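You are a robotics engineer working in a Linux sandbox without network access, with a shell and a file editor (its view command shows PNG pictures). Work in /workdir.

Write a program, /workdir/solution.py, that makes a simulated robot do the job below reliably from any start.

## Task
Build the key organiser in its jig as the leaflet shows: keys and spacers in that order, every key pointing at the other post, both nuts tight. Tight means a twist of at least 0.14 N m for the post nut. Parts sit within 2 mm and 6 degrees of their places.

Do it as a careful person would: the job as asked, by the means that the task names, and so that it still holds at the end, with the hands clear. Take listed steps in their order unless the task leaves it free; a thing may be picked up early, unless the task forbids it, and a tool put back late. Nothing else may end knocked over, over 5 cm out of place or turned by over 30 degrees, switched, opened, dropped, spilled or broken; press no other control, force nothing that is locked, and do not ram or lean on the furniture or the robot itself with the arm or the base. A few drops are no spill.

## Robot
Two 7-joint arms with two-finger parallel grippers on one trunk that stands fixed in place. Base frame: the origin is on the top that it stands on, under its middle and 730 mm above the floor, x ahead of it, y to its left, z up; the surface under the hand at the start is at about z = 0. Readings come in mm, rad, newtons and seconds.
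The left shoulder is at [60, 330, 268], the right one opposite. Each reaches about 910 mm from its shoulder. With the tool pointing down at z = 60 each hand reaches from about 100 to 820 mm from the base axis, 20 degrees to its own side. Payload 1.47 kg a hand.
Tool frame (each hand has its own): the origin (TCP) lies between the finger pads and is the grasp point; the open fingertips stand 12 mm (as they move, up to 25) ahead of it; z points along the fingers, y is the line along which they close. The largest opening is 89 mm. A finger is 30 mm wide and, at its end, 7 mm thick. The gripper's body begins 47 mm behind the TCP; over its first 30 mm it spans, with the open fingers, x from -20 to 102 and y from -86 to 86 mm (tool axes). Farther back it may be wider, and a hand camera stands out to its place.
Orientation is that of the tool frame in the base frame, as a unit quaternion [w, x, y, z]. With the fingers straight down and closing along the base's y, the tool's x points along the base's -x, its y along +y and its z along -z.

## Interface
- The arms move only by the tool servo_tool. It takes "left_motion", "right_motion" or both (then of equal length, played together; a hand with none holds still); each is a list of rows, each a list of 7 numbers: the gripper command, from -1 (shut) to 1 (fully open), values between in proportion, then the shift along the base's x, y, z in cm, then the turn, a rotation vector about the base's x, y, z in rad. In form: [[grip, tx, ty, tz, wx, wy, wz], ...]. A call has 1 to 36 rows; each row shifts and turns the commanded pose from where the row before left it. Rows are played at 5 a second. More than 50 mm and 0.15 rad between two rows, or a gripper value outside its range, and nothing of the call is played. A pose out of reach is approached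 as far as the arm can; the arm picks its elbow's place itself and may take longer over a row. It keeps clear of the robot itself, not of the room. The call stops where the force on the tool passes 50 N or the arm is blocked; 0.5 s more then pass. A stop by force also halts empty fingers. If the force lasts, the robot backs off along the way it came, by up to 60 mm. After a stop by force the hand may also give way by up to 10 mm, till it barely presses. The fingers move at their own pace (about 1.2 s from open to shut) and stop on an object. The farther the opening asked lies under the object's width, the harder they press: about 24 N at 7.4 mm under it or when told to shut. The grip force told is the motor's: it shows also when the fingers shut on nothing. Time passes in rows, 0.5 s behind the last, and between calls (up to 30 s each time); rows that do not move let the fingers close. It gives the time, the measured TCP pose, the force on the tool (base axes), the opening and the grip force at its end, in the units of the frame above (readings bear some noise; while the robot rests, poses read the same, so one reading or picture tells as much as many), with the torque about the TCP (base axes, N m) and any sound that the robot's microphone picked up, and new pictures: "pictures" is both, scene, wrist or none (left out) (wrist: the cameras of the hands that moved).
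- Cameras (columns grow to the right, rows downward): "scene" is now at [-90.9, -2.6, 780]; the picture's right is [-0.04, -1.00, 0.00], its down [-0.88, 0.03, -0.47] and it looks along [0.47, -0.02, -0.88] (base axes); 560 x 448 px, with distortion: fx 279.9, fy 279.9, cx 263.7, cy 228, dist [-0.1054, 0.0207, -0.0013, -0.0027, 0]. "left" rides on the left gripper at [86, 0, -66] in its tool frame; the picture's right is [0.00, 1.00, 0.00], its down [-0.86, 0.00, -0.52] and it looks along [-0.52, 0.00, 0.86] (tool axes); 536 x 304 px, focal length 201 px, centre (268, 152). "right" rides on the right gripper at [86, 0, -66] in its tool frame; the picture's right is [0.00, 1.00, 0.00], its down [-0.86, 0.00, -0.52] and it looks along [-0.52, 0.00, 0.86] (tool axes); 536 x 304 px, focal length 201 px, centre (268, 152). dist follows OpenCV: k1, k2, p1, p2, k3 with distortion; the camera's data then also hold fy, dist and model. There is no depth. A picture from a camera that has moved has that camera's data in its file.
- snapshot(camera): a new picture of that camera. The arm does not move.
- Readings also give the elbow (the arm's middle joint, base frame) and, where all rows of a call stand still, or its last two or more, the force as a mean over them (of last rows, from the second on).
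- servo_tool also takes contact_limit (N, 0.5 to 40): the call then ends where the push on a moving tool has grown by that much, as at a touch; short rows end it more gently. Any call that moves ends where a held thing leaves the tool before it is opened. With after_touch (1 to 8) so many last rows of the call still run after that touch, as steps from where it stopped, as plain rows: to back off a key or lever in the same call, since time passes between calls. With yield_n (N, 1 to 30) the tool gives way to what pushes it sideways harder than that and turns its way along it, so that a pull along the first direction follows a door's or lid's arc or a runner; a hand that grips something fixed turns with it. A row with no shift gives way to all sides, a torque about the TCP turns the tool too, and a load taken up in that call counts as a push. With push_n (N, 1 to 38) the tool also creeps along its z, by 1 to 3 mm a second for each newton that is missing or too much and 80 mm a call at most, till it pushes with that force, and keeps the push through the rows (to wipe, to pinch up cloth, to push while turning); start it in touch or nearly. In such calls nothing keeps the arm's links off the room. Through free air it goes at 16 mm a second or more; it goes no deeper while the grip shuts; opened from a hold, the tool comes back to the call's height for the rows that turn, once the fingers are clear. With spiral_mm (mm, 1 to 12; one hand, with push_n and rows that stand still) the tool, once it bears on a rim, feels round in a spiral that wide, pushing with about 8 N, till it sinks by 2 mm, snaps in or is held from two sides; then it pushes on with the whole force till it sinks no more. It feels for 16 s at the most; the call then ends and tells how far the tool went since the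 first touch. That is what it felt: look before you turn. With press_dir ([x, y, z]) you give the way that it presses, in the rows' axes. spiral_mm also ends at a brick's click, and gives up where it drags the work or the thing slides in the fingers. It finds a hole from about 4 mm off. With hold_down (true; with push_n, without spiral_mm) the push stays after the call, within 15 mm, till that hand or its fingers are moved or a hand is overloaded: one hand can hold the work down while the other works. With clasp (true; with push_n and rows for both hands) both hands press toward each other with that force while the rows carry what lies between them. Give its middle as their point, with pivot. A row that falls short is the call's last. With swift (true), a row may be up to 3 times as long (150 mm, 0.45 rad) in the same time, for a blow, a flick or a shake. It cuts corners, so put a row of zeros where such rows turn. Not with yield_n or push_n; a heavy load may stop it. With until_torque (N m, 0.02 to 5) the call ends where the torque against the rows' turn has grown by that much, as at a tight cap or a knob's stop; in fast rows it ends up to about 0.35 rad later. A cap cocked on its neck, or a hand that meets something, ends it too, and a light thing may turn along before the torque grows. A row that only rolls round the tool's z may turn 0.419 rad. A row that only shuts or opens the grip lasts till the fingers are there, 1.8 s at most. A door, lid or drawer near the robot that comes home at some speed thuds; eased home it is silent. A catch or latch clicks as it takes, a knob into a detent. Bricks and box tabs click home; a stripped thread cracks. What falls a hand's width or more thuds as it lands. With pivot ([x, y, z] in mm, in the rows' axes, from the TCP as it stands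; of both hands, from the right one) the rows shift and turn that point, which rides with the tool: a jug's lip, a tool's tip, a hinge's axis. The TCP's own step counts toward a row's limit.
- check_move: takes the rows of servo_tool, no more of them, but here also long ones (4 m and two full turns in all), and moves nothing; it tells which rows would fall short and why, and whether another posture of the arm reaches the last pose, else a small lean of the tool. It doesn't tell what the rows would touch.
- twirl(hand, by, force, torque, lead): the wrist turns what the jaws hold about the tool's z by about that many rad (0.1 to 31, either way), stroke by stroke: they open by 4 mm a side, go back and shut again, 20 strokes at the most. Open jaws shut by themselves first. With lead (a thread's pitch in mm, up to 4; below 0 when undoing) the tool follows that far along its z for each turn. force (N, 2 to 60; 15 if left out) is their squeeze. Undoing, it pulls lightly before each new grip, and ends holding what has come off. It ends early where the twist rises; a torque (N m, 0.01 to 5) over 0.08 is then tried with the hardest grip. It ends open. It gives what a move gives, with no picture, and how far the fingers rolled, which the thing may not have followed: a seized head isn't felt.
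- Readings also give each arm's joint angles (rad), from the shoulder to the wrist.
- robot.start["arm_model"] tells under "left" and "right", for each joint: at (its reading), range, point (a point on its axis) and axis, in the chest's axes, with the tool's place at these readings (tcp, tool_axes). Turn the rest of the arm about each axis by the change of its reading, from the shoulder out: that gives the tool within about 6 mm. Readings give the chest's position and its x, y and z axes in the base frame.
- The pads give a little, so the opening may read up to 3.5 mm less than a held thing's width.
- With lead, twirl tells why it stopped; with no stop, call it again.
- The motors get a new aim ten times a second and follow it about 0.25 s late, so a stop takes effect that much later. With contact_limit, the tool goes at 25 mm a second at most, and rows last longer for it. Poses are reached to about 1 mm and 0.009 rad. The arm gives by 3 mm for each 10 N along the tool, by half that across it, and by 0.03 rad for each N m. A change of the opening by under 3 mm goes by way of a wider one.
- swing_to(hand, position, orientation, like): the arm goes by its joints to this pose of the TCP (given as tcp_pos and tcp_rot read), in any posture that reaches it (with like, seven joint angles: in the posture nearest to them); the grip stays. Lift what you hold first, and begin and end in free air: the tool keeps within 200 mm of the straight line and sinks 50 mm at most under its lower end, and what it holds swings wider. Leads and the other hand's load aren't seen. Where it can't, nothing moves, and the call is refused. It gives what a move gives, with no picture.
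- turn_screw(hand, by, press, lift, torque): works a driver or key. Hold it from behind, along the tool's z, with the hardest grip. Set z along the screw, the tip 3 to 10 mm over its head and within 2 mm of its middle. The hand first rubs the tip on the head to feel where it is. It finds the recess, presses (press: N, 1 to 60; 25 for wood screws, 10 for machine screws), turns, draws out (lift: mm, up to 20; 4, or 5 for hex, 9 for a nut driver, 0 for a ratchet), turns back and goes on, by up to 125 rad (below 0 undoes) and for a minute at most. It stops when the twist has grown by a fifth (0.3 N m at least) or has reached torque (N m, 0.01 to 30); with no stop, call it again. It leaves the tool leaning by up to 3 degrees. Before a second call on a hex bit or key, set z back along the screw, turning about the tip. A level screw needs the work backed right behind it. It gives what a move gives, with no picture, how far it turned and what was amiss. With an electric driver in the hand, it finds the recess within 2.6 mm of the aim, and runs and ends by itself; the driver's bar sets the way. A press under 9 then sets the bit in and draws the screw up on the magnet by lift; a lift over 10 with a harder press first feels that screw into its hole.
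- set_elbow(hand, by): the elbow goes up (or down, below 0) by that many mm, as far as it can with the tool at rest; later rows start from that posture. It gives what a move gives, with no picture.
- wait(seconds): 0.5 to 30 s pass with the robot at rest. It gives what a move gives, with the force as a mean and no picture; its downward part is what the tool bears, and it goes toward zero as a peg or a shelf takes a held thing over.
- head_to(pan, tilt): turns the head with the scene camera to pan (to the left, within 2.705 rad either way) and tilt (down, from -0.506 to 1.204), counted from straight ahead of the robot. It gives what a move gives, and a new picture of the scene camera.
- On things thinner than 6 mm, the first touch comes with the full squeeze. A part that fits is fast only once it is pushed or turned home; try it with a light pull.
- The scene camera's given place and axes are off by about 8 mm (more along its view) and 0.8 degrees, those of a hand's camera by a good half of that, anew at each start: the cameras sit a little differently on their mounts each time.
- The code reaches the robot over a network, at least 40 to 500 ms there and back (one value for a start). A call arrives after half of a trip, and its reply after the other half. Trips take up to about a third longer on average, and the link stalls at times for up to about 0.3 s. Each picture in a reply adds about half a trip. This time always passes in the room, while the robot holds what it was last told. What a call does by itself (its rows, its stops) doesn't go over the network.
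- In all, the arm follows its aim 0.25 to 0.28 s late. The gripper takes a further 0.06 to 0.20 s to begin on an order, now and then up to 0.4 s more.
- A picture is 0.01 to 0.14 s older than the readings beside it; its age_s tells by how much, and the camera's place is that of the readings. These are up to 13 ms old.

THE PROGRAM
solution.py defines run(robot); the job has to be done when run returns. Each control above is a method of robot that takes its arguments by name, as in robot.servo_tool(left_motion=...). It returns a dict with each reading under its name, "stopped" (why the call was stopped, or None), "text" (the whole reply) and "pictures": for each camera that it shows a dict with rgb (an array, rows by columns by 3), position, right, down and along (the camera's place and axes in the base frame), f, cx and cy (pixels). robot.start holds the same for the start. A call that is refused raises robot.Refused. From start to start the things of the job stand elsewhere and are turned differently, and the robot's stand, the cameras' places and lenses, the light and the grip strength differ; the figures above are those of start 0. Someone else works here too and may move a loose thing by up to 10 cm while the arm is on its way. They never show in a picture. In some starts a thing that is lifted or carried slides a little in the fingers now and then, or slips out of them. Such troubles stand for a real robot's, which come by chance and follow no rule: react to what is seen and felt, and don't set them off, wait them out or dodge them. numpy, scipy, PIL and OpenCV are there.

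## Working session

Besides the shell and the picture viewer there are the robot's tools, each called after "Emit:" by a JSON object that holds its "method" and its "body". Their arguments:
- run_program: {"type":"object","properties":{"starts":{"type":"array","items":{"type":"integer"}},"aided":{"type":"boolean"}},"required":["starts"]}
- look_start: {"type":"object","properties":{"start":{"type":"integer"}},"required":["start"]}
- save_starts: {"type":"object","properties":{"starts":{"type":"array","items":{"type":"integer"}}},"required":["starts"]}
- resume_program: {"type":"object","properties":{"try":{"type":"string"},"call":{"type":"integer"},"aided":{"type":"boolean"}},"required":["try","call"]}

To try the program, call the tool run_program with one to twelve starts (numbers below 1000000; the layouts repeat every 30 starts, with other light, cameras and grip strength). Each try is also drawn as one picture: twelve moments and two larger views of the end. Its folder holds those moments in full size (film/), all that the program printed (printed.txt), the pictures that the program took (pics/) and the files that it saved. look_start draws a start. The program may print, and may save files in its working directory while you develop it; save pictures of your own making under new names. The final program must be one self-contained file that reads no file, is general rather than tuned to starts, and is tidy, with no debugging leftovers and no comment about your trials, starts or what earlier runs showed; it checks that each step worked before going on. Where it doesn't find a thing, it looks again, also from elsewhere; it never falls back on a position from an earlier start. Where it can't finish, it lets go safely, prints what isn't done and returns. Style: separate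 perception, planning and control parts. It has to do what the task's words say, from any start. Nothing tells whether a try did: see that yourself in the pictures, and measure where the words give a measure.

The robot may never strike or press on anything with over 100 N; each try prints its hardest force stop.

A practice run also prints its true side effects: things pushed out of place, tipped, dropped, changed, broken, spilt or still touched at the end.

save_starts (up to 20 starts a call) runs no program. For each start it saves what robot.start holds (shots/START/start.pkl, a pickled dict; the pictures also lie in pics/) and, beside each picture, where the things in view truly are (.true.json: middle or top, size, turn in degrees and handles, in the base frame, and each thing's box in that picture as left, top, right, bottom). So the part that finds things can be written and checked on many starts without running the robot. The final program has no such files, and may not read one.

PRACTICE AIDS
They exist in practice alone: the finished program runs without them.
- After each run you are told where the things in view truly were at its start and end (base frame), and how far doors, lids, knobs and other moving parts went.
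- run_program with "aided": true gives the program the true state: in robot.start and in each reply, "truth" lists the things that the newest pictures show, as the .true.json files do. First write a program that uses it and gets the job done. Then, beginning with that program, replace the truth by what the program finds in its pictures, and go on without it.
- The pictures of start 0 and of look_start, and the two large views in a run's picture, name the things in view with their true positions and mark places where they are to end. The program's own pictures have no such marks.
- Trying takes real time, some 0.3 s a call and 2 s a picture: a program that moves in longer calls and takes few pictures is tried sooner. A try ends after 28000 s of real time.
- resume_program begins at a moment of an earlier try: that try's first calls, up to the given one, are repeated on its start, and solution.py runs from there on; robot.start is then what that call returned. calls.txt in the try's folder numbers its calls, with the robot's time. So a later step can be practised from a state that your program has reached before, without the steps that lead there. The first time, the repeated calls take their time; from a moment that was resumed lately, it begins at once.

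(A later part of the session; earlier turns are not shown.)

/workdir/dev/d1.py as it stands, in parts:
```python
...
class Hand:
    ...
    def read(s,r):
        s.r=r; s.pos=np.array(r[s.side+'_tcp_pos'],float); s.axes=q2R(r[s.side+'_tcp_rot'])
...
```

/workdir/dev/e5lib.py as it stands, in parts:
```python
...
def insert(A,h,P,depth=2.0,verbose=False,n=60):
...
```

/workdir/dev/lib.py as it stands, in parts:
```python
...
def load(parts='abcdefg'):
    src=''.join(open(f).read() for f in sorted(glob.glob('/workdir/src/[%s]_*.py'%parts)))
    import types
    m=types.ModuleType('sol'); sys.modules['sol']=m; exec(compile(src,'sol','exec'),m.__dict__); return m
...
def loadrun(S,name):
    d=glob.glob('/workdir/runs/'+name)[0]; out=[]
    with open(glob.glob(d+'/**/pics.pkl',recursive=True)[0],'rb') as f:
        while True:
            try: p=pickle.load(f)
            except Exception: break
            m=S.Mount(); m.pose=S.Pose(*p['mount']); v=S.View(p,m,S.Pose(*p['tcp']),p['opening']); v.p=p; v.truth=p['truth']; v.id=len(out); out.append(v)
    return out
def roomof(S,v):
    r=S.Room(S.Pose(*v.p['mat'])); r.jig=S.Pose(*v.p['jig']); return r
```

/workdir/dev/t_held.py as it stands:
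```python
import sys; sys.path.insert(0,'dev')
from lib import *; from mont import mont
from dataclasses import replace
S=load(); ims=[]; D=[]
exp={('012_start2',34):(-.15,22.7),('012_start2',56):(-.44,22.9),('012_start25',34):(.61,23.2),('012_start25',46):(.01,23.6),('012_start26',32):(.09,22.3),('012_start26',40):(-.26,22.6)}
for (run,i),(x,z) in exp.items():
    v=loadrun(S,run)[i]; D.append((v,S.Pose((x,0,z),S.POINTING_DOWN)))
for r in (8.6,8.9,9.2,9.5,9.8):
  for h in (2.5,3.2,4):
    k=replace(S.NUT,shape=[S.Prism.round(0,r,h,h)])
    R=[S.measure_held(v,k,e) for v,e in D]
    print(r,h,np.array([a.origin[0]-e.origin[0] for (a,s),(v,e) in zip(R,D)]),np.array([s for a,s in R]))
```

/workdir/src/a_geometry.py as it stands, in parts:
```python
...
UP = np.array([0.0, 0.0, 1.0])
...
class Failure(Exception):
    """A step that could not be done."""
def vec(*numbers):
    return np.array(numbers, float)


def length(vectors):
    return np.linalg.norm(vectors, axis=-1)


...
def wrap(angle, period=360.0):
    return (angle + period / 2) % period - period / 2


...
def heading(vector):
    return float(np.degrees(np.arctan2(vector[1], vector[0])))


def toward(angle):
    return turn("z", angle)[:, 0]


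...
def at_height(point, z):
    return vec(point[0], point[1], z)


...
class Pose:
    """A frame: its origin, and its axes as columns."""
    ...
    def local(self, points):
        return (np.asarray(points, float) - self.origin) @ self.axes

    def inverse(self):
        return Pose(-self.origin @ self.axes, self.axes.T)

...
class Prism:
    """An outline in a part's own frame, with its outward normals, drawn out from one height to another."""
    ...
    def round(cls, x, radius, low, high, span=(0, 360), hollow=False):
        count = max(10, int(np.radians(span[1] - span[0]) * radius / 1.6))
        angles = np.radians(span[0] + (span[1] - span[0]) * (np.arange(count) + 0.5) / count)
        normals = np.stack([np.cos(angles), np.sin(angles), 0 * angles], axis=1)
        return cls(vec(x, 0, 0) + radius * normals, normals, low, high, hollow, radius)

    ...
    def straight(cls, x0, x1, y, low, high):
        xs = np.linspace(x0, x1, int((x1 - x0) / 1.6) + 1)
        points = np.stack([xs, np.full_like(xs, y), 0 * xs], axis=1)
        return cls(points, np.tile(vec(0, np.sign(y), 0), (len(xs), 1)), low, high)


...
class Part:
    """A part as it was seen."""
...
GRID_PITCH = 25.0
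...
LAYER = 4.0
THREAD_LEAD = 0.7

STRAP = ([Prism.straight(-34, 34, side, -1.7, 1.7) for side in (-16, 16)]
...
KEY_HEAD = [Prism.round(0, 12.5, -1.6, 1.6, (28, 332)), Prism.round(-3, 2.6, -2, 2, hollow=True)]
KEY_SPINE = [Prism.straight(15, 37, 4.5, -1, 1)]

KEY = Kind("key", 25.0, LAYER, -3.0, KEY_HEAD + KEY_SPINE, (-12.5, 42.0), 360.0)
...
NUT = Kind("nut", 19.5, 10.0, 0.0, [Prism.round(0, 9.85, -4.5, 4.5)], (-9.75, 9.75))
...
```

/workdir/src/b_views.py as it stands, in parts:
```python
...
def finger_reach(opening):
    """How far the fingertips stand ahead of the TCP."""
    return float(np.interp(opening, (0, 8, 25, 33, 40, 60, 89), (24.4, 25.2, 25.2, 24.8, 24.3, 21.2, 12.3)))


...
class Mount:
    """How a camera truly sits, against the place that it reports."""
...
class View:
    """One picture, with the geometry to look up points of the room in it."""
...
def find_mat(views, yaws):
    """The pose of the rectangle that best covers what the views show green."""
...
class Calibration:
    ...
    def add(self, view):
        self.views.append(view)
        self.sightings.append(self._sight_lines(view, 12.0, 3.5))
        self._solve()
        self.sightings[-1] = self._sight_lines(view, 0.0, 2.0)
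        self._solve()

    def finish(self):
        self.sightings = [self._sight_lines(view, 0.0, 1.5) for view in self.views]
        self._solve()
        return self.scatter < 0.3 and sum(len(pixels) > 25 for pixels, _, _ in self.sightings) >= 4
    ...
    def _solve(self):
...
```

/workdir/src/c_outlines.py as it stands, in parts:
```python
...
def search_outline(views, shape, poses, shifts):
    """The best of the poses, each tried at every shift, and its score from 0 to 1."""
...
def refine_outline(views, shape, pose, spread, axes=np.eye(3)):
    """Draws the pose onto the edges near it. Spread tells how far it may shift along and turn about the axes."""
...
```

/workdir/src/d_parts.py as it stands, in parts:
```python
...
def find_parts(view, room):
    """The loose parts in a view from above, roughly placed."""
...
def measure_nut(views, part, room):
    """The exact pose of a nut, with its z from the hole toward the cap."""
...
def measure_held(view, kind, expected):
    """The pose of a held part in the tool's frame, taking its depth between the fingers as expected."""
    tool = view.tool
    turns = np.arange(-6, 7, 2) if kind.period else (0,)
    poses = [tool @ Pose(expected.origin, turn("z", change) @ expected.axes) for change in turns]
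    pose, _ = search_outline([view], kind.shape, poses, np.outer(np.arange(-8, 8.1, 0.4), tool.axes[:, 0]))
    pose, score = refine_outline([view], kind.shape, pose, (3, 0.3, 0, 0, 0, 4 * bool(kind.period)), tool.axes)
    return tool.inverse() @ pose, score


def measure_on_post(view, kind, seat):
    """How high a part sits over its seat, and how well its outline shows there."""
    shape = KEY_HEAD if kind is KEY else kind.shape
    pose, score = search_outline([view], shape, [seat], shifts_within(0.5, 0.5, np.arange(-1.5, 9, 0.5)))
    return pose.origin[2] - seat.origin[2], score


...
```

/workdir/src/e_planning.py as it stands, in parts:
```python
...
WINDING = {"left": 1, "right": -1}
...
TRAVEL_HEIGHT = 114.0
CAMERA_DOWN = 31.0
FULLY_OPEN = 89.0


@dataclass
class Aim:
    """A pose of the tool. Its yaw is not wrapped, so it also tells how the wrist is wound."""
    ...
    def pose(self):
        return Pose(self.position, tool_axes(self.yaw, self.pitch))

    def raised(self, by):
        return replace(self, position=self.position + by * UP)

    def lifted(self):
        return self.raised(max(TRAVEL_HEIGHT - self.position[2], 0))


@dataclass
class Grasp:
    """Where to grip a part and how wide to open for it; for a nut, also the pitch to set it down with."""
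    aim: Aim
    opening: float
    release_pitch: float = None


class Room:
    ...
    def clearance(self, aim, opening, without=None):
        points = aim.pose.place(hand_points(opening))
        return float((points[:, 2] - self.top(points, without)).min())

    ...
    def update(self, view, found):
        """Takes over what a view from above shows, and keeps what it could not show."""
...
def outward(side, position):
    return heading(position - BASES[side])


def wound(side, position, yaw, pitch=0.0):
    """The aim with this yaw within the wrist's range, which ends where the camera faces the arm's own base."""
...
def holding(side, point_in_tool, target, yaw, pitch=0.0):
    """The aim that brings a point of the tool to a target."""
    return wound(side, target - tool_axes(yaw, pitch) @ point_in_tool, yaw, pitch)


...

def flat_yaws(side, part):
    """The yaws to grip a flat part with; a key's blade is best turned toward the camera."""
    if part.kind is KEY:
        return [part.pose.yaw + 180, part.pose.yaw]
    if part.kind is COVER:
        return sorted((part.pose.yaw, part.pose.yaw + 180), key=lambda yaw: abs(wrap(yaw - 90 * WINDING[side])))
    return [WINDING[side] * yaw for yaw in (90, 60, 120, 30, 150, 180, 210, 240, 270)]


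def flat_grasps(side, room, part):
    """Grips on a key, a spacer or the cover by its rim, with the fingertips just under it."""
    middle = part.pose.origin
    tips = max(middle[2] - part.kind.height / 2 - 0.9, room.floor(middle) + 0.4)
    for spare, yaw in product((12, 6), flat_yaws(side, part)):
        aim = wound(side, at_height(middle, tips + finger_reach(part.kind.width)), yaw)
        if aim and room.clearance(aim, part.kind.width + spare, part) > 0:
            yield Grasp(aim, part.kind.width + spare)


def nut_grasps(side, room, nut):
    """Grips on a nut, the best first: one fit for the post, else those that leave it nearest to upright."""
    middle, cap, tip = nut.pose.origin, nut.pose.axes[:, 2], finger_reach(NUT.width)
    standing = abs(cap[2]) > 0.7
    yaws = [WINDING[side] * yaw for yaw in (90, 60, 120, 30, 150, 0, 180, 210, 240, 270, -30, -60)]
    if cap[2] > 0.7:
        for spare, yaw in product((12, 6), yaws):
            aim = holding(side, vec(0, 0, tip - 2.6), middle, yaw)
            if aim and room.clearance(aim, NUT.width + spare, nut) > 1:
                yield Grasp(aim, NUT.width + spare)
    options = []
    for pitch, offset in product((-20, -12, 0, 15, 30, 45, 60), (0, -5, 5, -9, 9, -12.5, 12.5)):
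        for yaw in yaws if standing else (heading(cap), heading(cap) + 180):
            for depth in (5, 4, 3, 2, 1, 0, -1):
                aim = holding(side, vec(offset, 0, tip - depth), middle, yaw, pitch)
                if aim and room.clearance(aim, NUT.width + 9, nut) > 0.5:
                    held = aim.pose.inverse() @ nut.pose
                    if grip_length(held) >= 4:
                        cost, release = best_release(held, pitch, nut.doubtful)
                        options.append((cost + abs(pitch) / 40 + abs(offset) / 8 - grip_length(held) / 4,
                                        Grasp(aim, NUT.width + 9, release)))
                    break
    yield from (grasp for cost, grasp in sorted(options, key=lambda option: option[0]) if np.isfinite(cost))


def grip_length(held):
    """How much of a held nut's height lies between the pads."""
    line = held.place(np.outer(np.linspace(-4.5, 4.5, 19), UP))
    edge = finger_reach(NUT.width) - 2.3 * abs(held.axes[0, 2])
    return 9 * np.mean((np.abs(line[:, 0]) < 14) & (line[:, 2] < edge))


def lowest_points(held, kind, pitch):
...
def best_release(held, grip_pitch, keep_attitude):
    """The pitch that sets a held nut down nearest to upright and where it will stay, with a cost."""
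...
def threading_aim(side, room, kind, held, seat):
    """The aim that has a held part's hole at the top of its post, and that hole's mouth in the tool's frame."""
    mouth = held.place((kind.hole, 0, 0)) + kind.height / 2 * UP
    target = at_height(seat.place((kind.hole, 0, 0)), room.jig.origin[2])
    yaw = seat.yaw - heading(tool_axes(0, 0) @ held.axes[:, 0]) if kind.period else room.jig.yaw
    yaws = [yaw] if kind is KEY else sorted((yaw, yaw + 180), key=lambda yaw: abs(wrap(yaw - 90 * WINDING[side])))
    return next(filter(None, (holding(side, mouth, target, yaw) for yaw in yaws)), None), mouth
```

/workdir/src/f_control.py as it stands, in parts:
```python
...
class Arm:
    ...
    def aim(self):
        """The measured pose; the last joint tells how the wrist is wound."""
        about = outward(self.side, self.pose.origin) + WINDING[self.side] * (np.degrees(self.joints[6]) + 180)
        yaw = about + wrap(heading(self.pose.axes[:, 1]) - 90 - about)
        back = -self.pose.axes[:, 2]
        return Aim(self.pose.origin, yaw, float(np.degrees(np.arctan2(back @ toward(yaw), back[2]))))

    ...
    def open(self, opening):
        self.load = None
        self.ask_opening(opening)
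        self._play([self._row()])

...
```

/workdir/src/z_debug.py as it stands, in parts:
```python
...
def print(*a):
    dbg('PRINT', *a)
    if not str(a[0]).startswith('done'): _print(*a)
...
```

```bash
cd /workdir && python - <<'E'
import re
s=open('dev/t_held.py').read()
s=s[:s.index('for r in')]+'''
for r in (9.5,9.7,9.9):
 for lo in (-5.5,-5,-4.5):
  for h in (2,2.5,3):
    k=replace(S.NUT,shape=[S.Prism.round(0,r,lo,h)])
    R=[S.measure_held(v,k,e) for v,e in D]
    print(r,lo,h,np.array([a.origin[0]-e.origin[0] for (a,s),(v,e) in zip(R,D)]),np.array([s for a,s in R]))
'''
open('dev/t_held.py','w').write(s)
E
python dev/t_held.py
```

```text
9.5 -5.5 2 [-0.36 -0.13 -0.33 -0.62 -0.64 -0.61] [0.25 0.36 0.28 0.33 0.25 0.27]
9.5 -5.5 2.5 [-0.1  -0.18 -0.06 -0.46 -0.36 -0.39] [0.25 0.36 0.27 0.32 0.25 0.26]
9.5 -5.5 3 [ 0.2  -0.2   0.28 -0.35  0.1  -0.09] [0.26 0.36 0.26 0.29 0.25 0.24]
9.5 -5 2 [-0.1   0.29 -0.17 -0.28 -0.46 -0.36] [0.24 0.37 0.28 0.32 0.24 0.27]
9.5 -5 2.5 [ 0.12  0.33  0.11 -0.21 -0.19 -0.18] [0.25 0.36 0.27 0.33 0.25 0.27]
9.5 -5 3 [ 0.4   0.23  0.38 -0.02  0.12  0.07] [0.26 0.34 0.27 0.32 0.24 0.26]
9.5 -4.5 2 [-0.01  0.61 -0.06  0.06 -0.27 -0.09] [0.23 0.34 0.28 0.3  0.22 0.27]
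9.5 -4.5 2.5 [ 0.35  0.71  0.25  0.08 -0.02  0.07] [0.24 0.34 0.29 0.33 0.22 0.27]
9.5 -4.5 3 [0.62 0.74 0.54 0.21 0.26 0.26] [0.25 0.35 0.28 0.33 0.24 0.27]
9.7 -5.5 2 [-0.49 -0.32 -0.44 -0.78 -0.79 -0.75] [0.24 0.34 0.28 0.33 0.23 0.28]
9.7 -5.5 2.5 [-0.21 -0.42 -0.13 -0.54 -0.39 -0.48] [0.24 0.34 0.27 0.32 0.24 0.26]
9.7 -5.5 3 [ 0.13 -0.51  0.29 -0.23  0.23 -0.11] [0.23 0.33 0.25 0.3  0.22 0.25]
9.7 -5 2 [-0.31  0.06 -0.28 -0.55 -0.62 -0.55] [0.23 0.34 0.28 0.34 0.22 0.29]
9.7 -5 2.5 [ 0.    0.08 -0.01 -0.34 -0.3  -0.29] [0.24 0.34 0.28 0.33 0.24 0.28]
9.7 -5 3 [ 0.3   0.01  0.31 -0.09  0.09 -0.01] [0.24 0.34 0.27 0.32 0.24 0.26]
9.7 -4.5 2 [-0.22  0.41 -0.14 -0.35 -0.49 -0.37] [0.23 0.34 0.27 0.33 0.21 0.3 ]
9.7 -4.5 2.5 [ 0.18  0.49  0.15 -0.13 -0.19 -0.1 ] [0.24 0.34 0.28 0.34 0.23 0.29]
9.7 -4.5 3 [0.5  0.53 0.43 0.09 0.15 0.16] [0.24 0.34 0.28 0.33 0.24 0.27]
9.9 -5.5 2 [-0.61 -0.59 -0.55 -0.86 -0.86 -0.84] [0.24 0.35 0.27 0.32 0.24 0.27]
9.9 -5.5 2.5 [-0.27 -0.69 -0.2  -0.59 -0.43 -0.54] [0.24 0.34 0.25 0.31 0.24 0.25]
9.9 -5.5 3 [ 0.29 -0.65  0.44 -0.24  0.23 -0.07] [0.21 0.33 0.2  0.28 0.21 0.23]
9.9 -5 2 [-0.44 -0.17 -0.4  -0.69 -0.72 -0.64] [0.24 0.35 0.27 0.32 0.23 0.28]
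9.9 -5 2.5 [-0.1  -0.13 -0.12 -0.42 -0.39 -0.39] [0.24 0.35 0.26 0.31 0.24 0.27]
9.9 -5 3 [ 0.27 -0.3   0.21 -0.14  0.11 -0.07] [0.23 0.33 0.25 0.29 0.23 0.25]
9.9 -4.5 2 [-0.33  0.16 -0.27 -0.52 -0.62 -0.48] [0.24 0.35 0.27 0.33 0.23 0.28]
9.9 -4.5 2.5 [ 0.06  0.31  0.03 -0.24 -0.26 -0.19] [0.24 0.35 0.27 0.32 0.24 0.27]
9.9 -4.5 3 [0.4  0.27 0.32 0.03 0.12 0.07] [0.23 0.35 0.26 0.3  0.24 0.26]
```

```bash
cd /workdir && cat > dev/t_grasp.py <<'E'
import sys,time; sys.path.insert(0,'dev')
from lib import *
S=load()
V=loadrun(S,'012_start2'); v=V[35]; room=roomof(S,v); room.update(v,S.find_parts(v,room))
nut=S.measure_nut(V[35:38],S.Part(S.NUT,'',S.Pose((195,-224,9))),room); print(nut.pose.origin,nut.pose.axes[:,2],nut.doubtful,room.mat.origin)
t=time.time()
for g in S.nut_grasps('right',room,nut): print(g.aim.position,round(g.aim.yaw),g.aim.pitch,g.release_pitch,(g.aim.pose.inverse()@nut.pose).origin)
print(time.time()-t)
E
python dev/t_grasp.py; grep -n "check_move" runs/012_start2/calls.txt | sed -n 1,200p | awk '{print $1,$2}' | tr '\n' ' ' | cut -c1-2500
```

```text
[ 194.59 -223.76   10.65] [1.   0.04 0.  ] True [349.26  45.95  15.89]
[ 182.1  -224.28   30.85] 2 0 0 [-12.5  -0.   20.2]
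[ 182.1  -224.28   30.85] -178 0 0 [12.5  0.  20.2]
0.4667224884033203
4:4 11.4 6:6 13.9 8:8 17.2 10:10 20.4 12:12 23.3 14:14 26.3 16:16 29.5 21:21 48.3 23:23 50.8 25:25 54.0 27:27 57.1 29:29 60.0 31:31 63.0 33:33 66.2 37:37 83.9 40:40 88.8 42:42 92.9 45:45 98.0 47:47 101.2 49:49 103.7 93:93 153.9 95:95 157.6 97:97 160.0 128:128 192.9 130:130 196.9 132:132 199.7 134:134 202.4 135:135 202.9 149:149 220.6 151:151 224.9 153:153 227.6 155:155 230.4 156:156 231.0 169:169 252.4 171:171 256.6 173:173 259.1 175:175 261.6 176:176 264.2 177:177 264.4 179:179 265.6 181:181 268.2 183:183 270.8 185:185 273.4 186:186 275.6 187:187 275.8 191:191 281.3 193:193 286.8 195:195 289.5 197:197 292.2 201:201 303.5 203:203 307.1 205:205 309.6 207:207 312.2 208:208 314.8 209:209 315.1 210:210 315.3 211:211 315.5 220:220 329.5 225:225 339.3 227:227 343.0 229:229 345.4 231:231 347.7 233:233 352.3 242:242 366.6 247:247 377.9 249:249 381.1 251:251 383.5 253:253 385.9 255:255 388.8 
```

```bash
cd /workdir && python - <<'E'
def sub(f, a, b, n=1):
    s=open(f).read(); assert s.count(a)>=1, (f,a); open(f,'w').write(s.replace(a,b) if n==0 else s.replace(a,b,n))
A,B,C,D,E_,F,G=[f'src/{x}' for x in ('a_geometry.py','b_views.py','c_outlines.py','d_parts.py','e_planning.py','f_control.py','g_job.py')]
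sub(A,'''THREAD_LEAD = 0.7
''','''BLADE_WIDTH = 9.0
THREAD_LEAD = 0.7
''')
sub(A,'''KEY_SPINE = [Prism.straight(15, 37, 4.5, -1, 1)]
''','''KEY_SPINE = [Prism.straight(15, 37, BLADE_WIDTH / 2, -1, 1)]
UPRIGHT_NUT = [Prism.round(0, 9.6, -4.6, 2.7)]
''')
sub(B,'''        self._solve()
        return self.scatter < 0.3 and sum(len(pixels) > 25 for pixels, _, _ in self.sightings) >= 4
''','''        self._solve()
        outline = find_mat(self.views, [self.mat.yaw])
        if outline is None:
            return False
        self.mat = self.mat @ Pose(GRID_PITCH * np.round(self.mat.local(outline.origin) / GRID_PITCH))
        return self.scatter < 0.3 and sum(len(pixels) > 25 for pixels, _, _ in self.sightings) >= 4
''')
sub(D,'''    tool = view.tool
    turns''','''    tool, shape = view.tool, UPRIGHT_NUT if kind is NUT else kind.shape
    turns''')
sub(D,'''search_outline([view], kind.shape, poses, np.outer(np.arange(-8, 8.1, 0.4), tool.axes[:, 0]))
    pose, score = refine_outline([view], kind.shape, pose,''','''search_outline([view], shape, poses, np.outer(np.arange(-8, 8.1, 0.4), tool.axes[:, 0]))
    pose, score = refine_outline([view], shape, pose,''')
sub(D,'''    shape = KEY_HEAD if kind is KEY else kind.shape
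''','''    shape = {KEY: KEY_HEAD, NUT: UPRIGHT_NUT}.get(kind, kind.shape)
''')
# planning
sub(E_,'''        return self.raised(max(TRAVEL_HEIGHT - self.position[2], 0))
''','''        return self.raised(max(TRAVEL_HEIGHT - self.position[2], 0))

    def is_like(self, other):
        return (length(self.position - other.position) < 8 and abs(self.yaw - other.yaw) < 10
                and abs(self.pitch - other.pitch) < 5)
''')
sub(E_,'''    """Where to grip a part and how wide to open for it; for a nut, also the pitch to set it down with."""
    aim: Aim
    opening: float
    release_pitch: float = None
''','''    """Where to grip a part, how wide it is there, and how much wider to open for it.

    A grip that is not fit for the post comes with the pitch to set the part down with.
    """
    aim: Aim
    width: float
    spare: float
    release_pitch: float = None
''')
sub(E_,'yield Grasp(aim, part.kind.width + spare)','yield Grasp(aim, part.kind.width, spare)')
s=open(E_).read()
a=s.index('def nut_grasps'); b=s.index('def grip_length')
s=s[:a]+'''def nut_grasps(side, room, nut):
    """Grips on a nut, the best first: one fit for the post, else those that leave it nearest to upright."""
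    middle, cap = nut.pose.origin, nut.pose.axes[:, 2]
    yaws = [WINDING[side] * yaw for yaw in (90, 60, 120, 30, 150, 0, 180, 210, 240, 270, -30, -60)]
    if cap[2] > 0.7:
        for spare, yaw in product((12, 6), yaws):
            aim = holding(side, vec(0, 0, finger_reach(NUT.width) - NUT_GRIP_DEPTH), middle, yaw)
            if aim and room.clearance(aim, NUT.width + spare, nut) > 1:
                yield Grasp(aim, NUT.width, spare)
    lying = abs(cap[2]) < 0.7
    options = []
    for aim in deepest_aims(side, room, nut, (heading(cap), heading(cap) + 180) if lying else yaws, NUT.width + 9):
        held = aim.pose.inverse() @ nut.pose
        if grip_length(held) >= 4:
            cost, release = best_release(held, aim.pitch, nut.doubtful)
            options.append((cost + abs(aim.pitch) / 40 + abs(held.origin[0]) / 8 - grip_length(held) / 4,
                            Grasp(aim, NUT.width, 9, release)))
    yield from (grasp for cost, grasp in sorted(options, key=lambda option: option[0]) if np.isfinite(cost))
    if lying:
        for aim in deepest_aims(side, room, nut, (heading(cap) + 90, heading(cap) - 90), NUT.height + 9):
            yield Grasp(aim, NUT.height, 9, aim.pitch)


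def deepest_aims(side, room, nut, yaws, opening):
    """For each lean of the hand and each place along the fingers' width: the deepest grip that has room."""
    for pitch, offset, yaw in product((0, -12, 15, -20, 30, 45, 60), (0, -5, 5, -9, 9, -12, 12, -14, 14), yaws):
        aims = (holding(side, vec(offset, 0, finger_reach(opening) - depth), nut.pose.origin, yaw, pitch)
                for depth in range(5, -2, -1))
        yield from islice((aim for aim in aims if aim and room.clearance(aim, opening, nut) > 0.5), 1)


'''+s[b:]
s=s.replace('''FULLY_OPEN = 89.0
''','''FULLY_OPEN = 89.0
NUT_GRIP_DEPTH = 2.6
''')
s=s.replace('''    yaws = [yaw] if kind is KEY else sorted((yaw, yaw + 180), key=lambda yaw: abs(wrap(yaw - 90 * WINDING[side])))
    return next(filter(None, (holding(side, mouth, target, yaw) for yaw in yaws)), None), mouth
''','''    yaws = [yaw] if kind is KEY else either_way(side, yaw)
    return next(filter(None, (holding(side, mouth, target, yaw) for yaw in yaws)), None), mouth


def jig_aim(side, room, fingertips, opening):
    """The aim that has the fingertips at this place, closing across the line of the posts."""
    place = fingertips + finger_reach(opening) * UP
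    return next(filter(None, (wound(side, place, yaw) for yaw in either_way(side, room.jig.yaw))))
''')
s=s.replace('''        return sorted((part.pose.yaw, part.pose.yaw + 180), key=lambda yaw: abs(wrap(yaw - 90 * WINDING[side])))
''','''        return either_way(side, part.pose.yaw)
''')
s=s.replace('''def flat_yaws(side, part):''','''def either_way(side, yaw):
    """A yaw and its opposite, the handier one first."""
    return sorted((yaw, yaw + 180), key=lambda yaw: abs(wrap(yaw - 90 * WINDING[side])))


def flat_yaws(side, part):''')
open(E_,'w').write(s)
E
cat > src/f_control.py <<'E'


# ======================================================================================
# Control
# ======================================================================================

PARKED = {side: Aim(vec(270, 450 * sign, 250), 90.0 * sign) for side, sign in WINDING.items()}
PARKED_JOINTS = [-0.5, -0.6, 0.0, 2.6, 0.0, 1.1, -2.1]
MOST_ROWS = 36
NUT_TORQUE = 0.2


class Slipped(Failure):
    """The part has left the fingers."""


class Arm:
    """One arm with its gripper and its camera. Every move starts from the pose that was last measured."""

    def __init__(self, robot, side):
        self.robot, self.side = robot, side
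        self.mount = Mount()
        self.mat = self.jig = None
        self.grip, self.held_width = 1.0, None
        self._read(robot.start)

    def _read(self, reply):
        def reading(name):
            return np.array(reply[f"{self.side}_{name}"], float)

        self.reply = reply
        self.pose = Pose(reading("tcp_pos"), Rotation.from_quat(np.roll(reading("tcp_rot"), -1)).as_matrix())
        self.opening, self.force, self.joints = float(reading("grip_width")), reading("force"), reading("joint angles")

    def _call(self, control, **arguments):
        try:
            self._read(control(**arguments))
        except self.robot.Refused as refusal:
            raise Failure(f"the {self.side} arm refused a move ({refusal})") from None

    @property
    def aim(self):
        """The measured pose; the last joint tells how the wrist is wound."""
        about = outward(self.side, self.pose.origin) + WINDING[self.side] * (np.degrees(self.joints[6]) + 180)
        yaw = about + wrap(heading(self.pose.axes[:, 1]) - 90 - about)
        back = -self.pose.axes[:, 2]
        return Aim(self.pose.origin, yaw, float(np.degrees(np.arctan2(back @ toward(yaw), back[2]))))

    def _way_to(self, aim):
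        """The shift and the rotation vector from the measured pose to an aim."""
        return aim.position - self.pose.origin, Rotation.from_matrix(aim.pose.axes @ self.pose.axes.T).as_rotvec()

    def _is_near(self, aim):
        shift, rotation = self._way_to(aim)
        return length(shift) < 7 and length(rotation) < 0.08

    def _row(self, shift=(0, 0, 0), rotation=(0, 0, 0)):
        return [self.grip, *(float(mm) / 10 for mm in shift), *map(float, rotation)]

    def _rows(self, aims, stretch=1.0):
        """Rows that lead through the aims, each within the limits of a row times the stretch."""
        step, turn_step = 45.0 * stretch, 7.6 * stretch
        rows, start, pose = [], self.aim, self.pose
        for goal in aims:
            distance, swing = length(goal.position - start.position), np.hypot(goal.yaw - start.yaw, goal.pitch - start.pitch)
            askew = np.degrees(Rotation.from_matrix(pose.axes @ start.pose.axes.T).magnitude())
            swing += askew * max(swing / turn_step, 1)
            if distance < 0.05 and swing < 0.05:
                continue
            count = int(max(distance / step, swing / turn_step)) + 1
            for share in np.arange(1, count + 1) / count:
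                following = Aim(*(a + share * (b - a) for a, b in zip(astuple(start), astuple(goal)))).pose
                rows.append(self._row(following.origin - pose.origin,
                                      Rotation.from_matrix(following.axes @ pose.axes.T).as_rotvec()))
                pose = following
            start = goal
        return rows or [self._row()]

    def _play(self, rows, pictures=None, **options):
        """Plays rows, and tells whether a touch or anything else stopped them."""
        for first in range(0, len(rows), MOST_ROWS):
            last = {"pictures": pictures} if pictures and first + MOST_ROWS >= len(rows) else {}
            self._call(self.robot.servo_tool, **{f"{self.side}_motion": rows[first:first + MOST_ROWS]}, **options, **last)
            if self.held_width and self.opening < self.held_width - 5:
                self.held_width = None
                raise Slipped(f"it slipped out of the {self.side} hand")
            if self.reply["stopped"]:
                return True
        return False

    def _route(self, aim):
        """Up, across and down."""
        here, height = self.aim, max(aim.position[2], TRAVEL_HEIGHT)
        route = [here.lifted()] if here.position[2] < TRAVEL_HEIGHT - 8 else []
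        return route + [replace(aim, position=at_height(aim.position, height))] + [aim] * int(height > aim.position[2])

    def can_reach(self, *aims):
        """Whether the arm can travel to the first aim and go straight on through the others."""
        route = self._route(aims[0]) + list(aims[1:])
        for stretch in (1, 1.5, 2.2, 3.3):
            rows = self._rows(route, stretch)
            if len(rows) <= MOST_ROWS:
                break
        try:
            return "fall short" not in self.robot.check_move(**{f"{self.side}_motion": rows})["text"]
        except self.robot.Refused:
            return False

    def move(self, *aims, look=False):
        """Goes through the aims in free air; with look, returns the camera's view at the end."""
        pause = [self._row()] * 2
        for rows in (self._rows(aims) + pause * look, pause):
            if self._play(rows, "wrist" if look else None):
                break
            if self._is_near(aims[-1]):
                return self._view() if look else None
        raise Failure(f"the {self.side} hand did not arrive ({self.reply['stopped'] or 'out of reach'})")

    def travel(self, aim, look=False):
        return self.move(*self._route(aim), look=look)

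    def view_from(self, aim):
        """The camera's view from an aim, or None where the arm doesn't get there."""
        try:
            return self.travel(aim, look=True) if aim and self.can_reach(aim) else None
        except Slipped:
            raise
        except Failure:
            return None

    def _view(self):
        return View(self.reply["pictures"][self.side], self.mount, self.pose, self.opening)

    def nudge(self, shift, rotation=(0, 0, 0)):
        self._play([self._row(shift, rotation)])

    def settle(self, aim, tolerance=0.5):
        """Creeps up on an aim, since the joints don't follow the last millimetre of a move."""
        for _ in range(8):
            shift, rotation = self._way_to(aim)
            if self.force[2] > 3:
                shift[2] = max(shift[2], 0.7)
            if length(shift[:2]) < tolerance and abs(shift[2]) < tolerance + 0.1 and length(rotation) < 0.008:
                return
            self.nudge(0.6 * shift, 0.6 * rotation)
        if length(self._way_to(aim)[0]) > 3:
            raise Failure(f"the {self.side} hand fell short of its aim")

    def lower(self, depth, limit, step=3.0):
        """Goes straight down, slowly, and tells whether it touched something."""
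        count = int(max(depth, 0) / step) + 1
        return self._play([self._row(-depth / count * UP)] * count, contact_limit=limit)

    def rise(self, look=False):
        return self.move(self.aim.lifted(), look=look)

    def ask_opening(self, opening):
        """Sets the opening that the fingers take during the next move."""
        self.grip = float(np.clip(2 * opening / FULLY_OPEN - 1, -1, 1))

    def open(self, opening):
        self.held_width = None
        self.ask_opening(opening)
        self._play([self._row()])

    def shut_on(self, width):
        """Shuts the fingers and tells whether they hold something of this width."""
        self.open(0)
        self.held_width = width if -3.0 < self.opening - width < 2.0 else None
        return self.held_width is not None

    def park(self):
        """Takes the hand out of the other's way, and its elbow back into the usual posture."""
        parked = PARKED[self.side]
        if length(self.pose.origin - parked.position) > 20 or abs(self.aim.yaw - parked.yaw) > 10:
            self.ask_opening(FULLY_OPEN)
            with suppress(Failure):
                self.travel(parked)
        if max(abs(self.joints[2]), abs(self.joints[4])) > 0.7 or length(self.pose.origin - parked.position) > 60:
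            with suppress(Failure):
                self.move(self.aim.raised(max(200 - self.pose.origin[2], 0)))
                self._call(self.robot.swing_to, hand=self.side, position=parked.position.tolist(), like=PARKED_JOINTS,
                           orientation=np.roll(Rotation.from_matrix(parked.pose.axes).as_quat(), 1).tolist())

    def touch_down(self, aim, reach):
        """Goes down from over an aim till it touches, and tells how far over the aim that was; None without a touch."""
        self.settle(aim.raised(reach), 1.0)
        touched = self.lower(2 * reach, 3, step=0.8)
        return self.pose.origin[2] - aim.position[2] if touched or self.force[2] > 2.5 else None

    def find_post(self, aim, mouth, depth):
        """Feels the held part's hole onto the post, whose top it meets at this aim, and sinks it by the depth."""
        target = aim.pose.place(mouth)
        touches = 0
        for _ in range(70):
            hole = self.pose.place(mouth)
            gap = hole[2] - target[2]
            if gap < -depth:
                return True
            sweep = max(touches - 3, 0)
            miss = (target + 0.45 * np.sqrt(sweep) * toward(137.5 * sweep) - hole)[:2]
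            if self.force[2] > 2.5:
                touches += 1
                self.nudge((*0.7 * miss, 0.4 if self.force[2] > 6 else 0))
            elif length(miss) > 0.6 and gap > -0.8:
                self.nudge((*0.6 * miss, -0.15))
            else:
                self.nudge((*0.3 * miss, -0.7))
        return False

    def slide_down(self, z):
        """Lowers a part along its post till it or the fingertips bear, and tells whether the TCP got near to z."""
        for _ in range(5):
            self.lower(self.pose.origin[2] - z + 0.5, 6)
            if self.pose.origin[2] - z < 3.2:
                return True
            self.nudge((*np.clip(0.15 * self.force[:2], -1, 1), 0.5))
        return False

    def twirl(self, by):
        """Turns the nut between the fingers along its thread, and tells whether the twist rose to the nut's torque."""
        self.held_width = None
        self._call(self.robot.twirl, hand=self.side, by=by, lead=THREAD_LEAD * np.sign(by), torque=NUT_TORQUE)
        self.ask_opening(self.opening)
        return "torque asked" in (self.reply["stopped"] or "")
E
grep -n "twirl" -A12 runs/00[5-9]*/printed.txt runs/01[01]*/printed.txt 2>/dev/null | head -60 | cut -c1-300; ls runs
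```

```text
002_start1
004_start0
005_start0
006_start0
007_start0
008_start0
009_start0
010_start0
011_start13
011_start2
011_start25
011_start26
012_start2
012_start25
012_start26
```

```bash
cd /workdir && ls runs/009_start0 runs/010_start0; for r in 008 009 010; do echo == $r; grep -i -B1 -A6 "twirl\|rolled" runs/${r}_start0/printed.txt runs/${r}_start0/log.txt 2>/dev/null | cut -c1-260 | head -50; done
```

```text
runs/009_start0:
calls.txt
film
film.png
pics
pics.pkl
printed.txt
solution.py

runs/010_start0:
calls.txt
film
film.png
pics
pics.pkl
printed.txt
solution.py
== 008
== 009
runs/009_start0/printed.txt-   | time: 484.2 | right_tcp_pos: [344.8, 14.2, 94.4] | right_force: [-0.5, 4.8, 7.1] | right_mean force: [-0.65, 4.71, 5.85] | right_ft_torque: [0.07, 0.02, 0.01] | right_grip_width: 19.3 | right_finger_force: 24.2 | right joints a
runs/009_start0/printed.txt:   | time: 492.6 | right_tcp_pos: [344.8, 10.1, 90.1] | right_force: [-0.6, 0.0, -0.3] | right_mean force: [-0.45, 0.85, 1.16] | right_ft_torque: [0.01, 0.01, 0.02] | right_grip_width: 29.4 | right_finger_force: 0.0 | fingers rolled
runs/009_start0/printed.txt:dict_keys(['stopped', 'text', 'time', 'left_tcp_pos', 'left_tcp_rot', 'left_force', 'left_mean force', 'left_ft_torque', 'left_grip_width', 'left_finger_force', 'left_joint angles', 'left_elbow', 'right_tcp_pos', 'right_tcp_rot', 'r
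runs/009_start0/printed.txt-[{'name': 'post nut', 'centre': [345.0, 14.0, 72.0], 'size': [20.0, 19.0, 10.0], 'yaw': 161.0, 'tilt': 0, 'foot_top_z': [67.0, 77.0]}, {'name': 'post nut', 'centre': [172.0, -214.0, 5.0], 'size': [20.0, 19.0, 10.0], 'yaw': -161.0, '
runs/009_start0/printed.txt:   | time: 542.8 | right_tcp_pos: [345.5, 14.4, 89.8] | right_force: [0.3, 0.5, -0.5] | right_mean force: [0.1, 0.16, -0.26] | right_ft_torque: [0.02, -0.01, -0.02] | right_grip_width: 29.4 | right_finger_force: 0.1 | fingers rolled
runs/009_start0/printed.txt-[{'name': 'post nut', 'centre': [345.0, 14.0, 70.0], 'size': [20.0, 19.0, 10.0], 'yaw': 162.0, 'tilt': 0, 'foot_top_z': [65.0, 75.0]}, {'name': 'post nut', 'centre': [172.0, -214.0, 5.0], 'size': [20.0, 19.0, 10.0], 'yaw': -161.0, '
runs/009_start0/printed.txt:   | time: 591.9 | right_tcp_pos: [345.3, 14.6, 88.3] | right_force: [0.1, -0.4, 0.1] | right_mean force: [-0.21, -0.03, -0.02] | right_ft_torque: [0.0, 0.0, -0.01] | right_grip_width: 29.4 | right_finger_force: 0.0 | fingers rolled
runs/009_start0/printed.txt-[{'name': 'post nut', 'centre': [345.0, 14.0, 69.0], 'size': [20.0, 19.0, 10.0], 'yaw': 162.0, 'tilt': 0, 'foot_top_z': [64.0, 74.0]}, {'name': 'post nut', 'centre': [172.0, -214.0, 5.0], 'size': [20.0, 19.0, 10.0], 'yaw': -161.0, '
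runs/009_start0/printed.txt:   | time: 646.9 | right_tcp_pos: [344.7, 14.5, 88.9] | right_force: [-0.7, -0.2, 0.5] | right_mean force: [0.27, 0.09, 0.02] | right_ft_torque: [0.0, 0.0, 0.01] | right_grip_width: 29.6 | right_finger_force: 0.1 | fingers rolled: 9
runs/009_start0/printed.txt-[{'name': 'post nut', 'centre': [345.0, 14.0, 68.0], 'size': [20.0, 19.0, 10.0], 'yaw': -43.0, 'tilt': 0, 'foot_top_z': [63.0, 73.0]}, {'name': 'post nut', 'centre': [172.0, -214.0, 5.0], 'size': [20.0, 19.0, 10.0], 'yaw': -161.0, '
== 010
runs/010_start0/printed.txt-   | time: 466.0 | tcp_pos: [345.2, 14.7, 94.9] | tcp_rot: [0.0, 0.707, 0.707, -0.001] | force: [-0.2, 0.2, 1.0] | ft_torque: [0.06, 0.0, 0.03] | grip_width: 19.3 | stopped in row 3 (right hand): the force on the tool changed by as 
runs/010_start0/printed.txt:   | time: 474.3 | tcp_pos: [344.7, 13.9, 94.6] | tcp_rot: [0.001, 0.708, -0.706, 0.001] | force: [0.0, 0.2, 0.2] | ft_torque: [-0.01, -0.01, -0.03] | grip_width: 28.9 | fingers rolled: 3.142 | strokes: 2
runs/010_start0/printed.txt:   | time: 534.2 | tcp_pos: [344.1, 14.2, 92.3] | tcp_rot: [0.007, -0.57, 0.822, -0.004] | force: [-0.5, 0.0, -1.3] | ft_torque: [0.01, 0.03, -0.02] | grip_width: 28.9 | fingers rolled: 16.057 | strokes: 6
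runs/010_start0/printed.txt:   | time: 603.7 | tcp_pos: [343.8, 14.4, 89.6] | tcp_rot: [0.003, -0.636, 0.772, -0.009] | force: [0.2, -0.1, -0.2] | ft_torque: [0.0, 0.01, 0.0] | grip_width: 28.9 | fingers rolled: 18.675 | strokes: 7
runs/010_start0/printed.txt-[([344.0, 14.0, 68.0], -28.0), ([345.0, 29.0, 51.0], -91.0)]
runs/010_start0/printed.txt-0 0.08 19.0 8.1 [([345.0, 14.0, 68.0], -28.0), ([345.0, 29.0, 52.0], -91.0)] None []
runs/010_start0/printed.txt-1 0.05 19.0 8.0 [([345.0, 14.0, 68.0], -28.0), ([345.0, 29.0, 52.0], -91.0)] None []
runs/010_start0/printed.txt-2 0.04 19.0 8.0 [([345.0, 14.0, 68.0], -28.0), ([345.0, 29.0, 52.0], -91.0)] None []
runs/010_start0/printed.txt-3 0.02 19.0 8.0 [([345.0, 14.0, 68.0], -28.0), ([345.0, 29.0, 52.0], -91.0)] None []
runs/010_start0/printed.txt-4 0.07 19.0 8.0 [([345.0, 14.0, 68.0], -28.0), ([345.0, 29.0, 52.0], -91.0)] None []
```

```bash
cd /workdir && for r in 009 010; do echo == $r; grep -i "rolled" runs/${r}_start0/printed.txt | sed 's/joints* angles[^|]*|//; s/right_//g' | cut -c1-700; done; tail -30 runs/010_start0/printed.txt | cut -c1-400; grep -n "twirl" -B3 -A8 runs/010_start0/solution.py | head -80
```

```text
== 009
   | time: 492.6 | tcp_pos: [344.8, 10.1, 90.1] | force: [-0.6, 0.0, -0.3] | mean force: [-0.45, 0.85, 1.16] | ft_torque: [0.01, 0.01, 0.02] | grip_width: 29.4 | finger_force: 0.0 | fingers rolled: 3.142 | strokes: 2
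dict_keys(['stopped', 'text', 'time', 'left_tcp_pos', 'left_tcp_rot', 'left_force', 'left_mean force', 'left_ft_torque', 'left_grip_width', 'left_finger_force', 'left_joint angles', 'left_elbow', 'tcp_pos', 'tcp_rot', 'force', 'mean force', 'ft_torque', 'grip_width', 'finger_force', 'joint angles', 'elbow', 'chest position', 'chest axes', 'head pan, tilt', 'fingers rolled', 'strokes', 'truth', 'pictures'])
   | time: 542.8 | tcp_pos: [345.5, 14.4, 89.8] | force: [0.3, 0.5, -0.5] | mean force: [0.1, 0.16, -0.26] | ft_torque: [0.02, -0.01, -0.02] | grip_width: 29.4 | finger_force: 0.1 | fingers rolled: 12.566 | strokes: 5
   | time: 591.9 | tcp_pos: [345.3, 14.6, 88.3] | force: [0.1, -0.4, 0.1] | mean force: [-0.21, -0.03, -0.02] | ft_torque: [0.0, 0.0, -0.01] | grip_width: 29.4 | finger_force: 0.0 | fingers rolled: 12.566 | strokes: 5
   | time: 646.9 | tcp_pos: [344.7, 14.5, 88.9] | force: [-0.7, -0.2, 0.5] | mean force: [0.27, 0.09, 0.02] | ft_torque: [0.0, 0.0, 0.01] | grip_width: 29.6 | finger_force: 0.1 | fingers rolled: 9.652 | strokes: 6 | stopped: the twist at the wrist rose to the torque asked for
== 010
   | time: 474.3 | tcp_pos: [344.7, 13.9, 94.6] | tcp_rot: [0.001, 0.708, -0.706, 0.001] | force: [0.0, 0.2, 0.2] | ft_torque: [-0.01, -0.01, -0.03] | grip_width: 28.9 | fingers rolled: 3.142 | strokes: 2
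   | time: 534.2 | tcp_pos: [344.1, 14.2, 92.3] | tcp_rot: [0.007, -0.57, 0.822, -0.004] | force: [-0.5, 0.0, -1.3] | ft_torque: [0.01, 0.03, -0.02] | grip_width: 28.9 | fingers rolled: 16.057 | strokes: 6
   | time: 603.7 | tcp_pos: [343.8, 14.4, 89.6] | tcp_rot: [0.003, -0.636, 0.772, -0.009] | force: [0.2, -0.1, -0.2] | ft_torque: [0.0, 0.01, 0.0] | grip_width: 28.9 | fingers rolled: 18.675 | strokes: 7
5 0.03 19.0 8.0 [([345.0, 14.0, 68.0], -28.0), ([345.0, 29.0, 52.0], -91.0)] None []
6 0.05 19.0 8.0 [([345.0, 14.0, 68.0], -28.0), ([345.0, 29.0, 52.0], -91.0)] None []
7 0.06 19.0 8.0 [([345.0, 14.0, 68.0], -28.0), ([345.0, 29.0, 52.0], -91.0)] None []
8 0.02 19.0 8.0 [([345.0, 14.0, 68.0], -28.0), ([345.0, 29.0, 52.0], -91.0)] None []
9 0.06 19.0 8.0 [([345.0, 14.0, 68.0], -28.0), ([345.0, 29.0, 52.0], -91.0)] None []
10 0.04 19.0 8.0 [([345.0, 14.0, 68.0], -28.0), ([345.0, 29.0, 52.0], -91.0)] None []
11 0.03 19.0 8.0 [([345.0, 14.0, 68.0], -28.0), ([345.0, 29.0, 52.0], -91.0)] None []
12 0.05 19.0 8.0 [([345.0, 14.0, 68.0], -28.0), ([345.0, 29.0, 52.0], -91.0)] None []
13 0.0 19.0 8.0 [([345.0, 14.0, 68.0], -28.0), ([345.0, 29.0, 52.0], -91.0)] None []
14 0.04 19.0 8.0 [([345.0, 14.0, 68.0], -28.0), ([345.0, 29.0, 52.0], -91.0)] None []
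15 0.03 19.0 8.0 [([345.0, 14.0, 68.0], -28.0), ([345.0, 29.0, 52.0], -91.0)] None []
16 0.07 19.0 8.0 [([345.0, 14.0, 68.0], -28.0), ([345.0, 29.0, 52.0], -91.0)] None []
17 0.04 19.0 8.0 [([345.0, 14.0, 68.0], -28.0), ([345.0, 29.0, 52.0], -91.0)] None []
18 0.04 19.0 8.0 [([345.0, 14.0, 68.0], -28.0), ([345.0, 29.0, 52.0], -91.0)] None []
19 0.03 19.0 8.0 [([345.0, 14.0, 68.0], -28.0), ([345.0, 29.0, 52.0], -91.0)] None []
20 0.04 19.0 8.0 [([345.0, 14.0, 68.0], -28.0), ([345.0, 29.0, 52.0], -90.0)] None []
21 0.03 19.0 8.0 [([345.0, 14.0, 68.0], -28.0), ([345.0, 29.0, 52.0], -90.0)] None []
22 0.02 19.0 8.0 [([345.0, 14.0, 68.0], -28.0), ([345.0, 29.0, 52.0], -90.0)] None []
23 0.03 19.0 8.0 [([345.0, 14.0, 68.0], -28.0), ([345.0, 29.0, 52.0], -90.0)] None []
24 0.05 19.0 8.0 [([345.0, 14.0, 68.0], -28.0), ([345.0, 29.0, 52.0], -90.0)] None []
25 -0.01 19.0 8.0 [([345.0, 14.0, 68.0], -28.0), ([345.0, 29.0, 52.0], -90.0)] None []
26 0.03 19.0 8.0 [([345.0, 14.0, 68.0], -28.0), ([345.0, 29.0, 52.0], -90.0)] None []
27 0.02 19.0 8.0 [([345.0, 14.0, 68.0], -28.0), ([345.0, 29.0, 52.0], -90.0)] None []
28 -0.04 19.0 8.0 [([345.0, 14.0, 68.0], -28.0), ([345.0, 29.0, 52.0], -90.0)] None []
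29 -0.01 19.0 8.0 [([345.0, 14.0, 68.0], -28.0), ([345.0, 29.0, 52.0], -90.0)] None []
30 0.01 19.0 8.0 [([345.0, 14.0, 68.0], -28.0), ([345.0, 29.0, 52.0], -90.0)] None []
31 0.01 19.0 8.0 [([345.0, 14.0, 68.0], -28.0), ([345.0, 29.0, 52.0], -90.0)] None []
32 0.02 19.0 8.0 [([345.0, 14.0, 68.0], -28.0), ([345.0, 29.0, 52.0], -90.0)] None []
33 0.01 19.0 8.0 [([345.0, 14.0, 68.0], -28.0), ([345.0, 29.0, 52.0], -90.0)] None []
   | time: 659.0 | tcp_pos: [343.8, 14.0, 89.6] | tcp_rot: [0.002, -0.07, 0.998, -0.005] | force: [1.5, 3.4, -1.1] | ft_torque: [0.12, 0.02, 0.01] | grip_width: 19.0
83-    h=Rr.R.T@np.array([0,-0.4,-27.7])
84-    insert(Rr,h,PB,depth=1.6,n=26)
85-    r=Rr.go(Rr.p-[0,0,3],step=1,contact_limit=3); txt(r)
86:    r=robot.twirl(hand='right',by=3.14,lead=0.7,torque=0.19); txt(r); sync(Rr,r)
87:    r=robot.twirl(hand='right',by=31,lead=0.7,torque=0.19); txt(r); sync(Rr,r)
88-    if not r['stopped']:
89:        r=robot.twirl(hand='right',by=31,lead=0.7,torque=0.19); txt(r); sync(Rr,r)
90-    nut=lambda r:[(t['centre'],t['yaw']) for t in find(r['truth'],'post nut')+find(r['truth'],'organiser back') if t['centre'][0]>300]
91-    Rr.go([345,14,90.5],Rz(-90)@DOWN); shot(Rr); print(nut(Rr.last))
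92-    Rr.go(w=0)
93-    for i in range(34):
94-        r=Rr.rows([[-1,0,0,0,0,0,-0.025]]+[[-1,0,0,0,0,0,0]]*2)
95-        print(i,r['right_ft_torque'][2],r['right_grip_width'],round(np.degrees(Rot.from_matrix(Rr.meas()[1]@DOWN.T).as_rotvec()[2]),1),nut(r),r['stopped'],[l for l in r['text'].split('\n') if 'sound' in l or 'heard' in l])
96-    txt(r)
```

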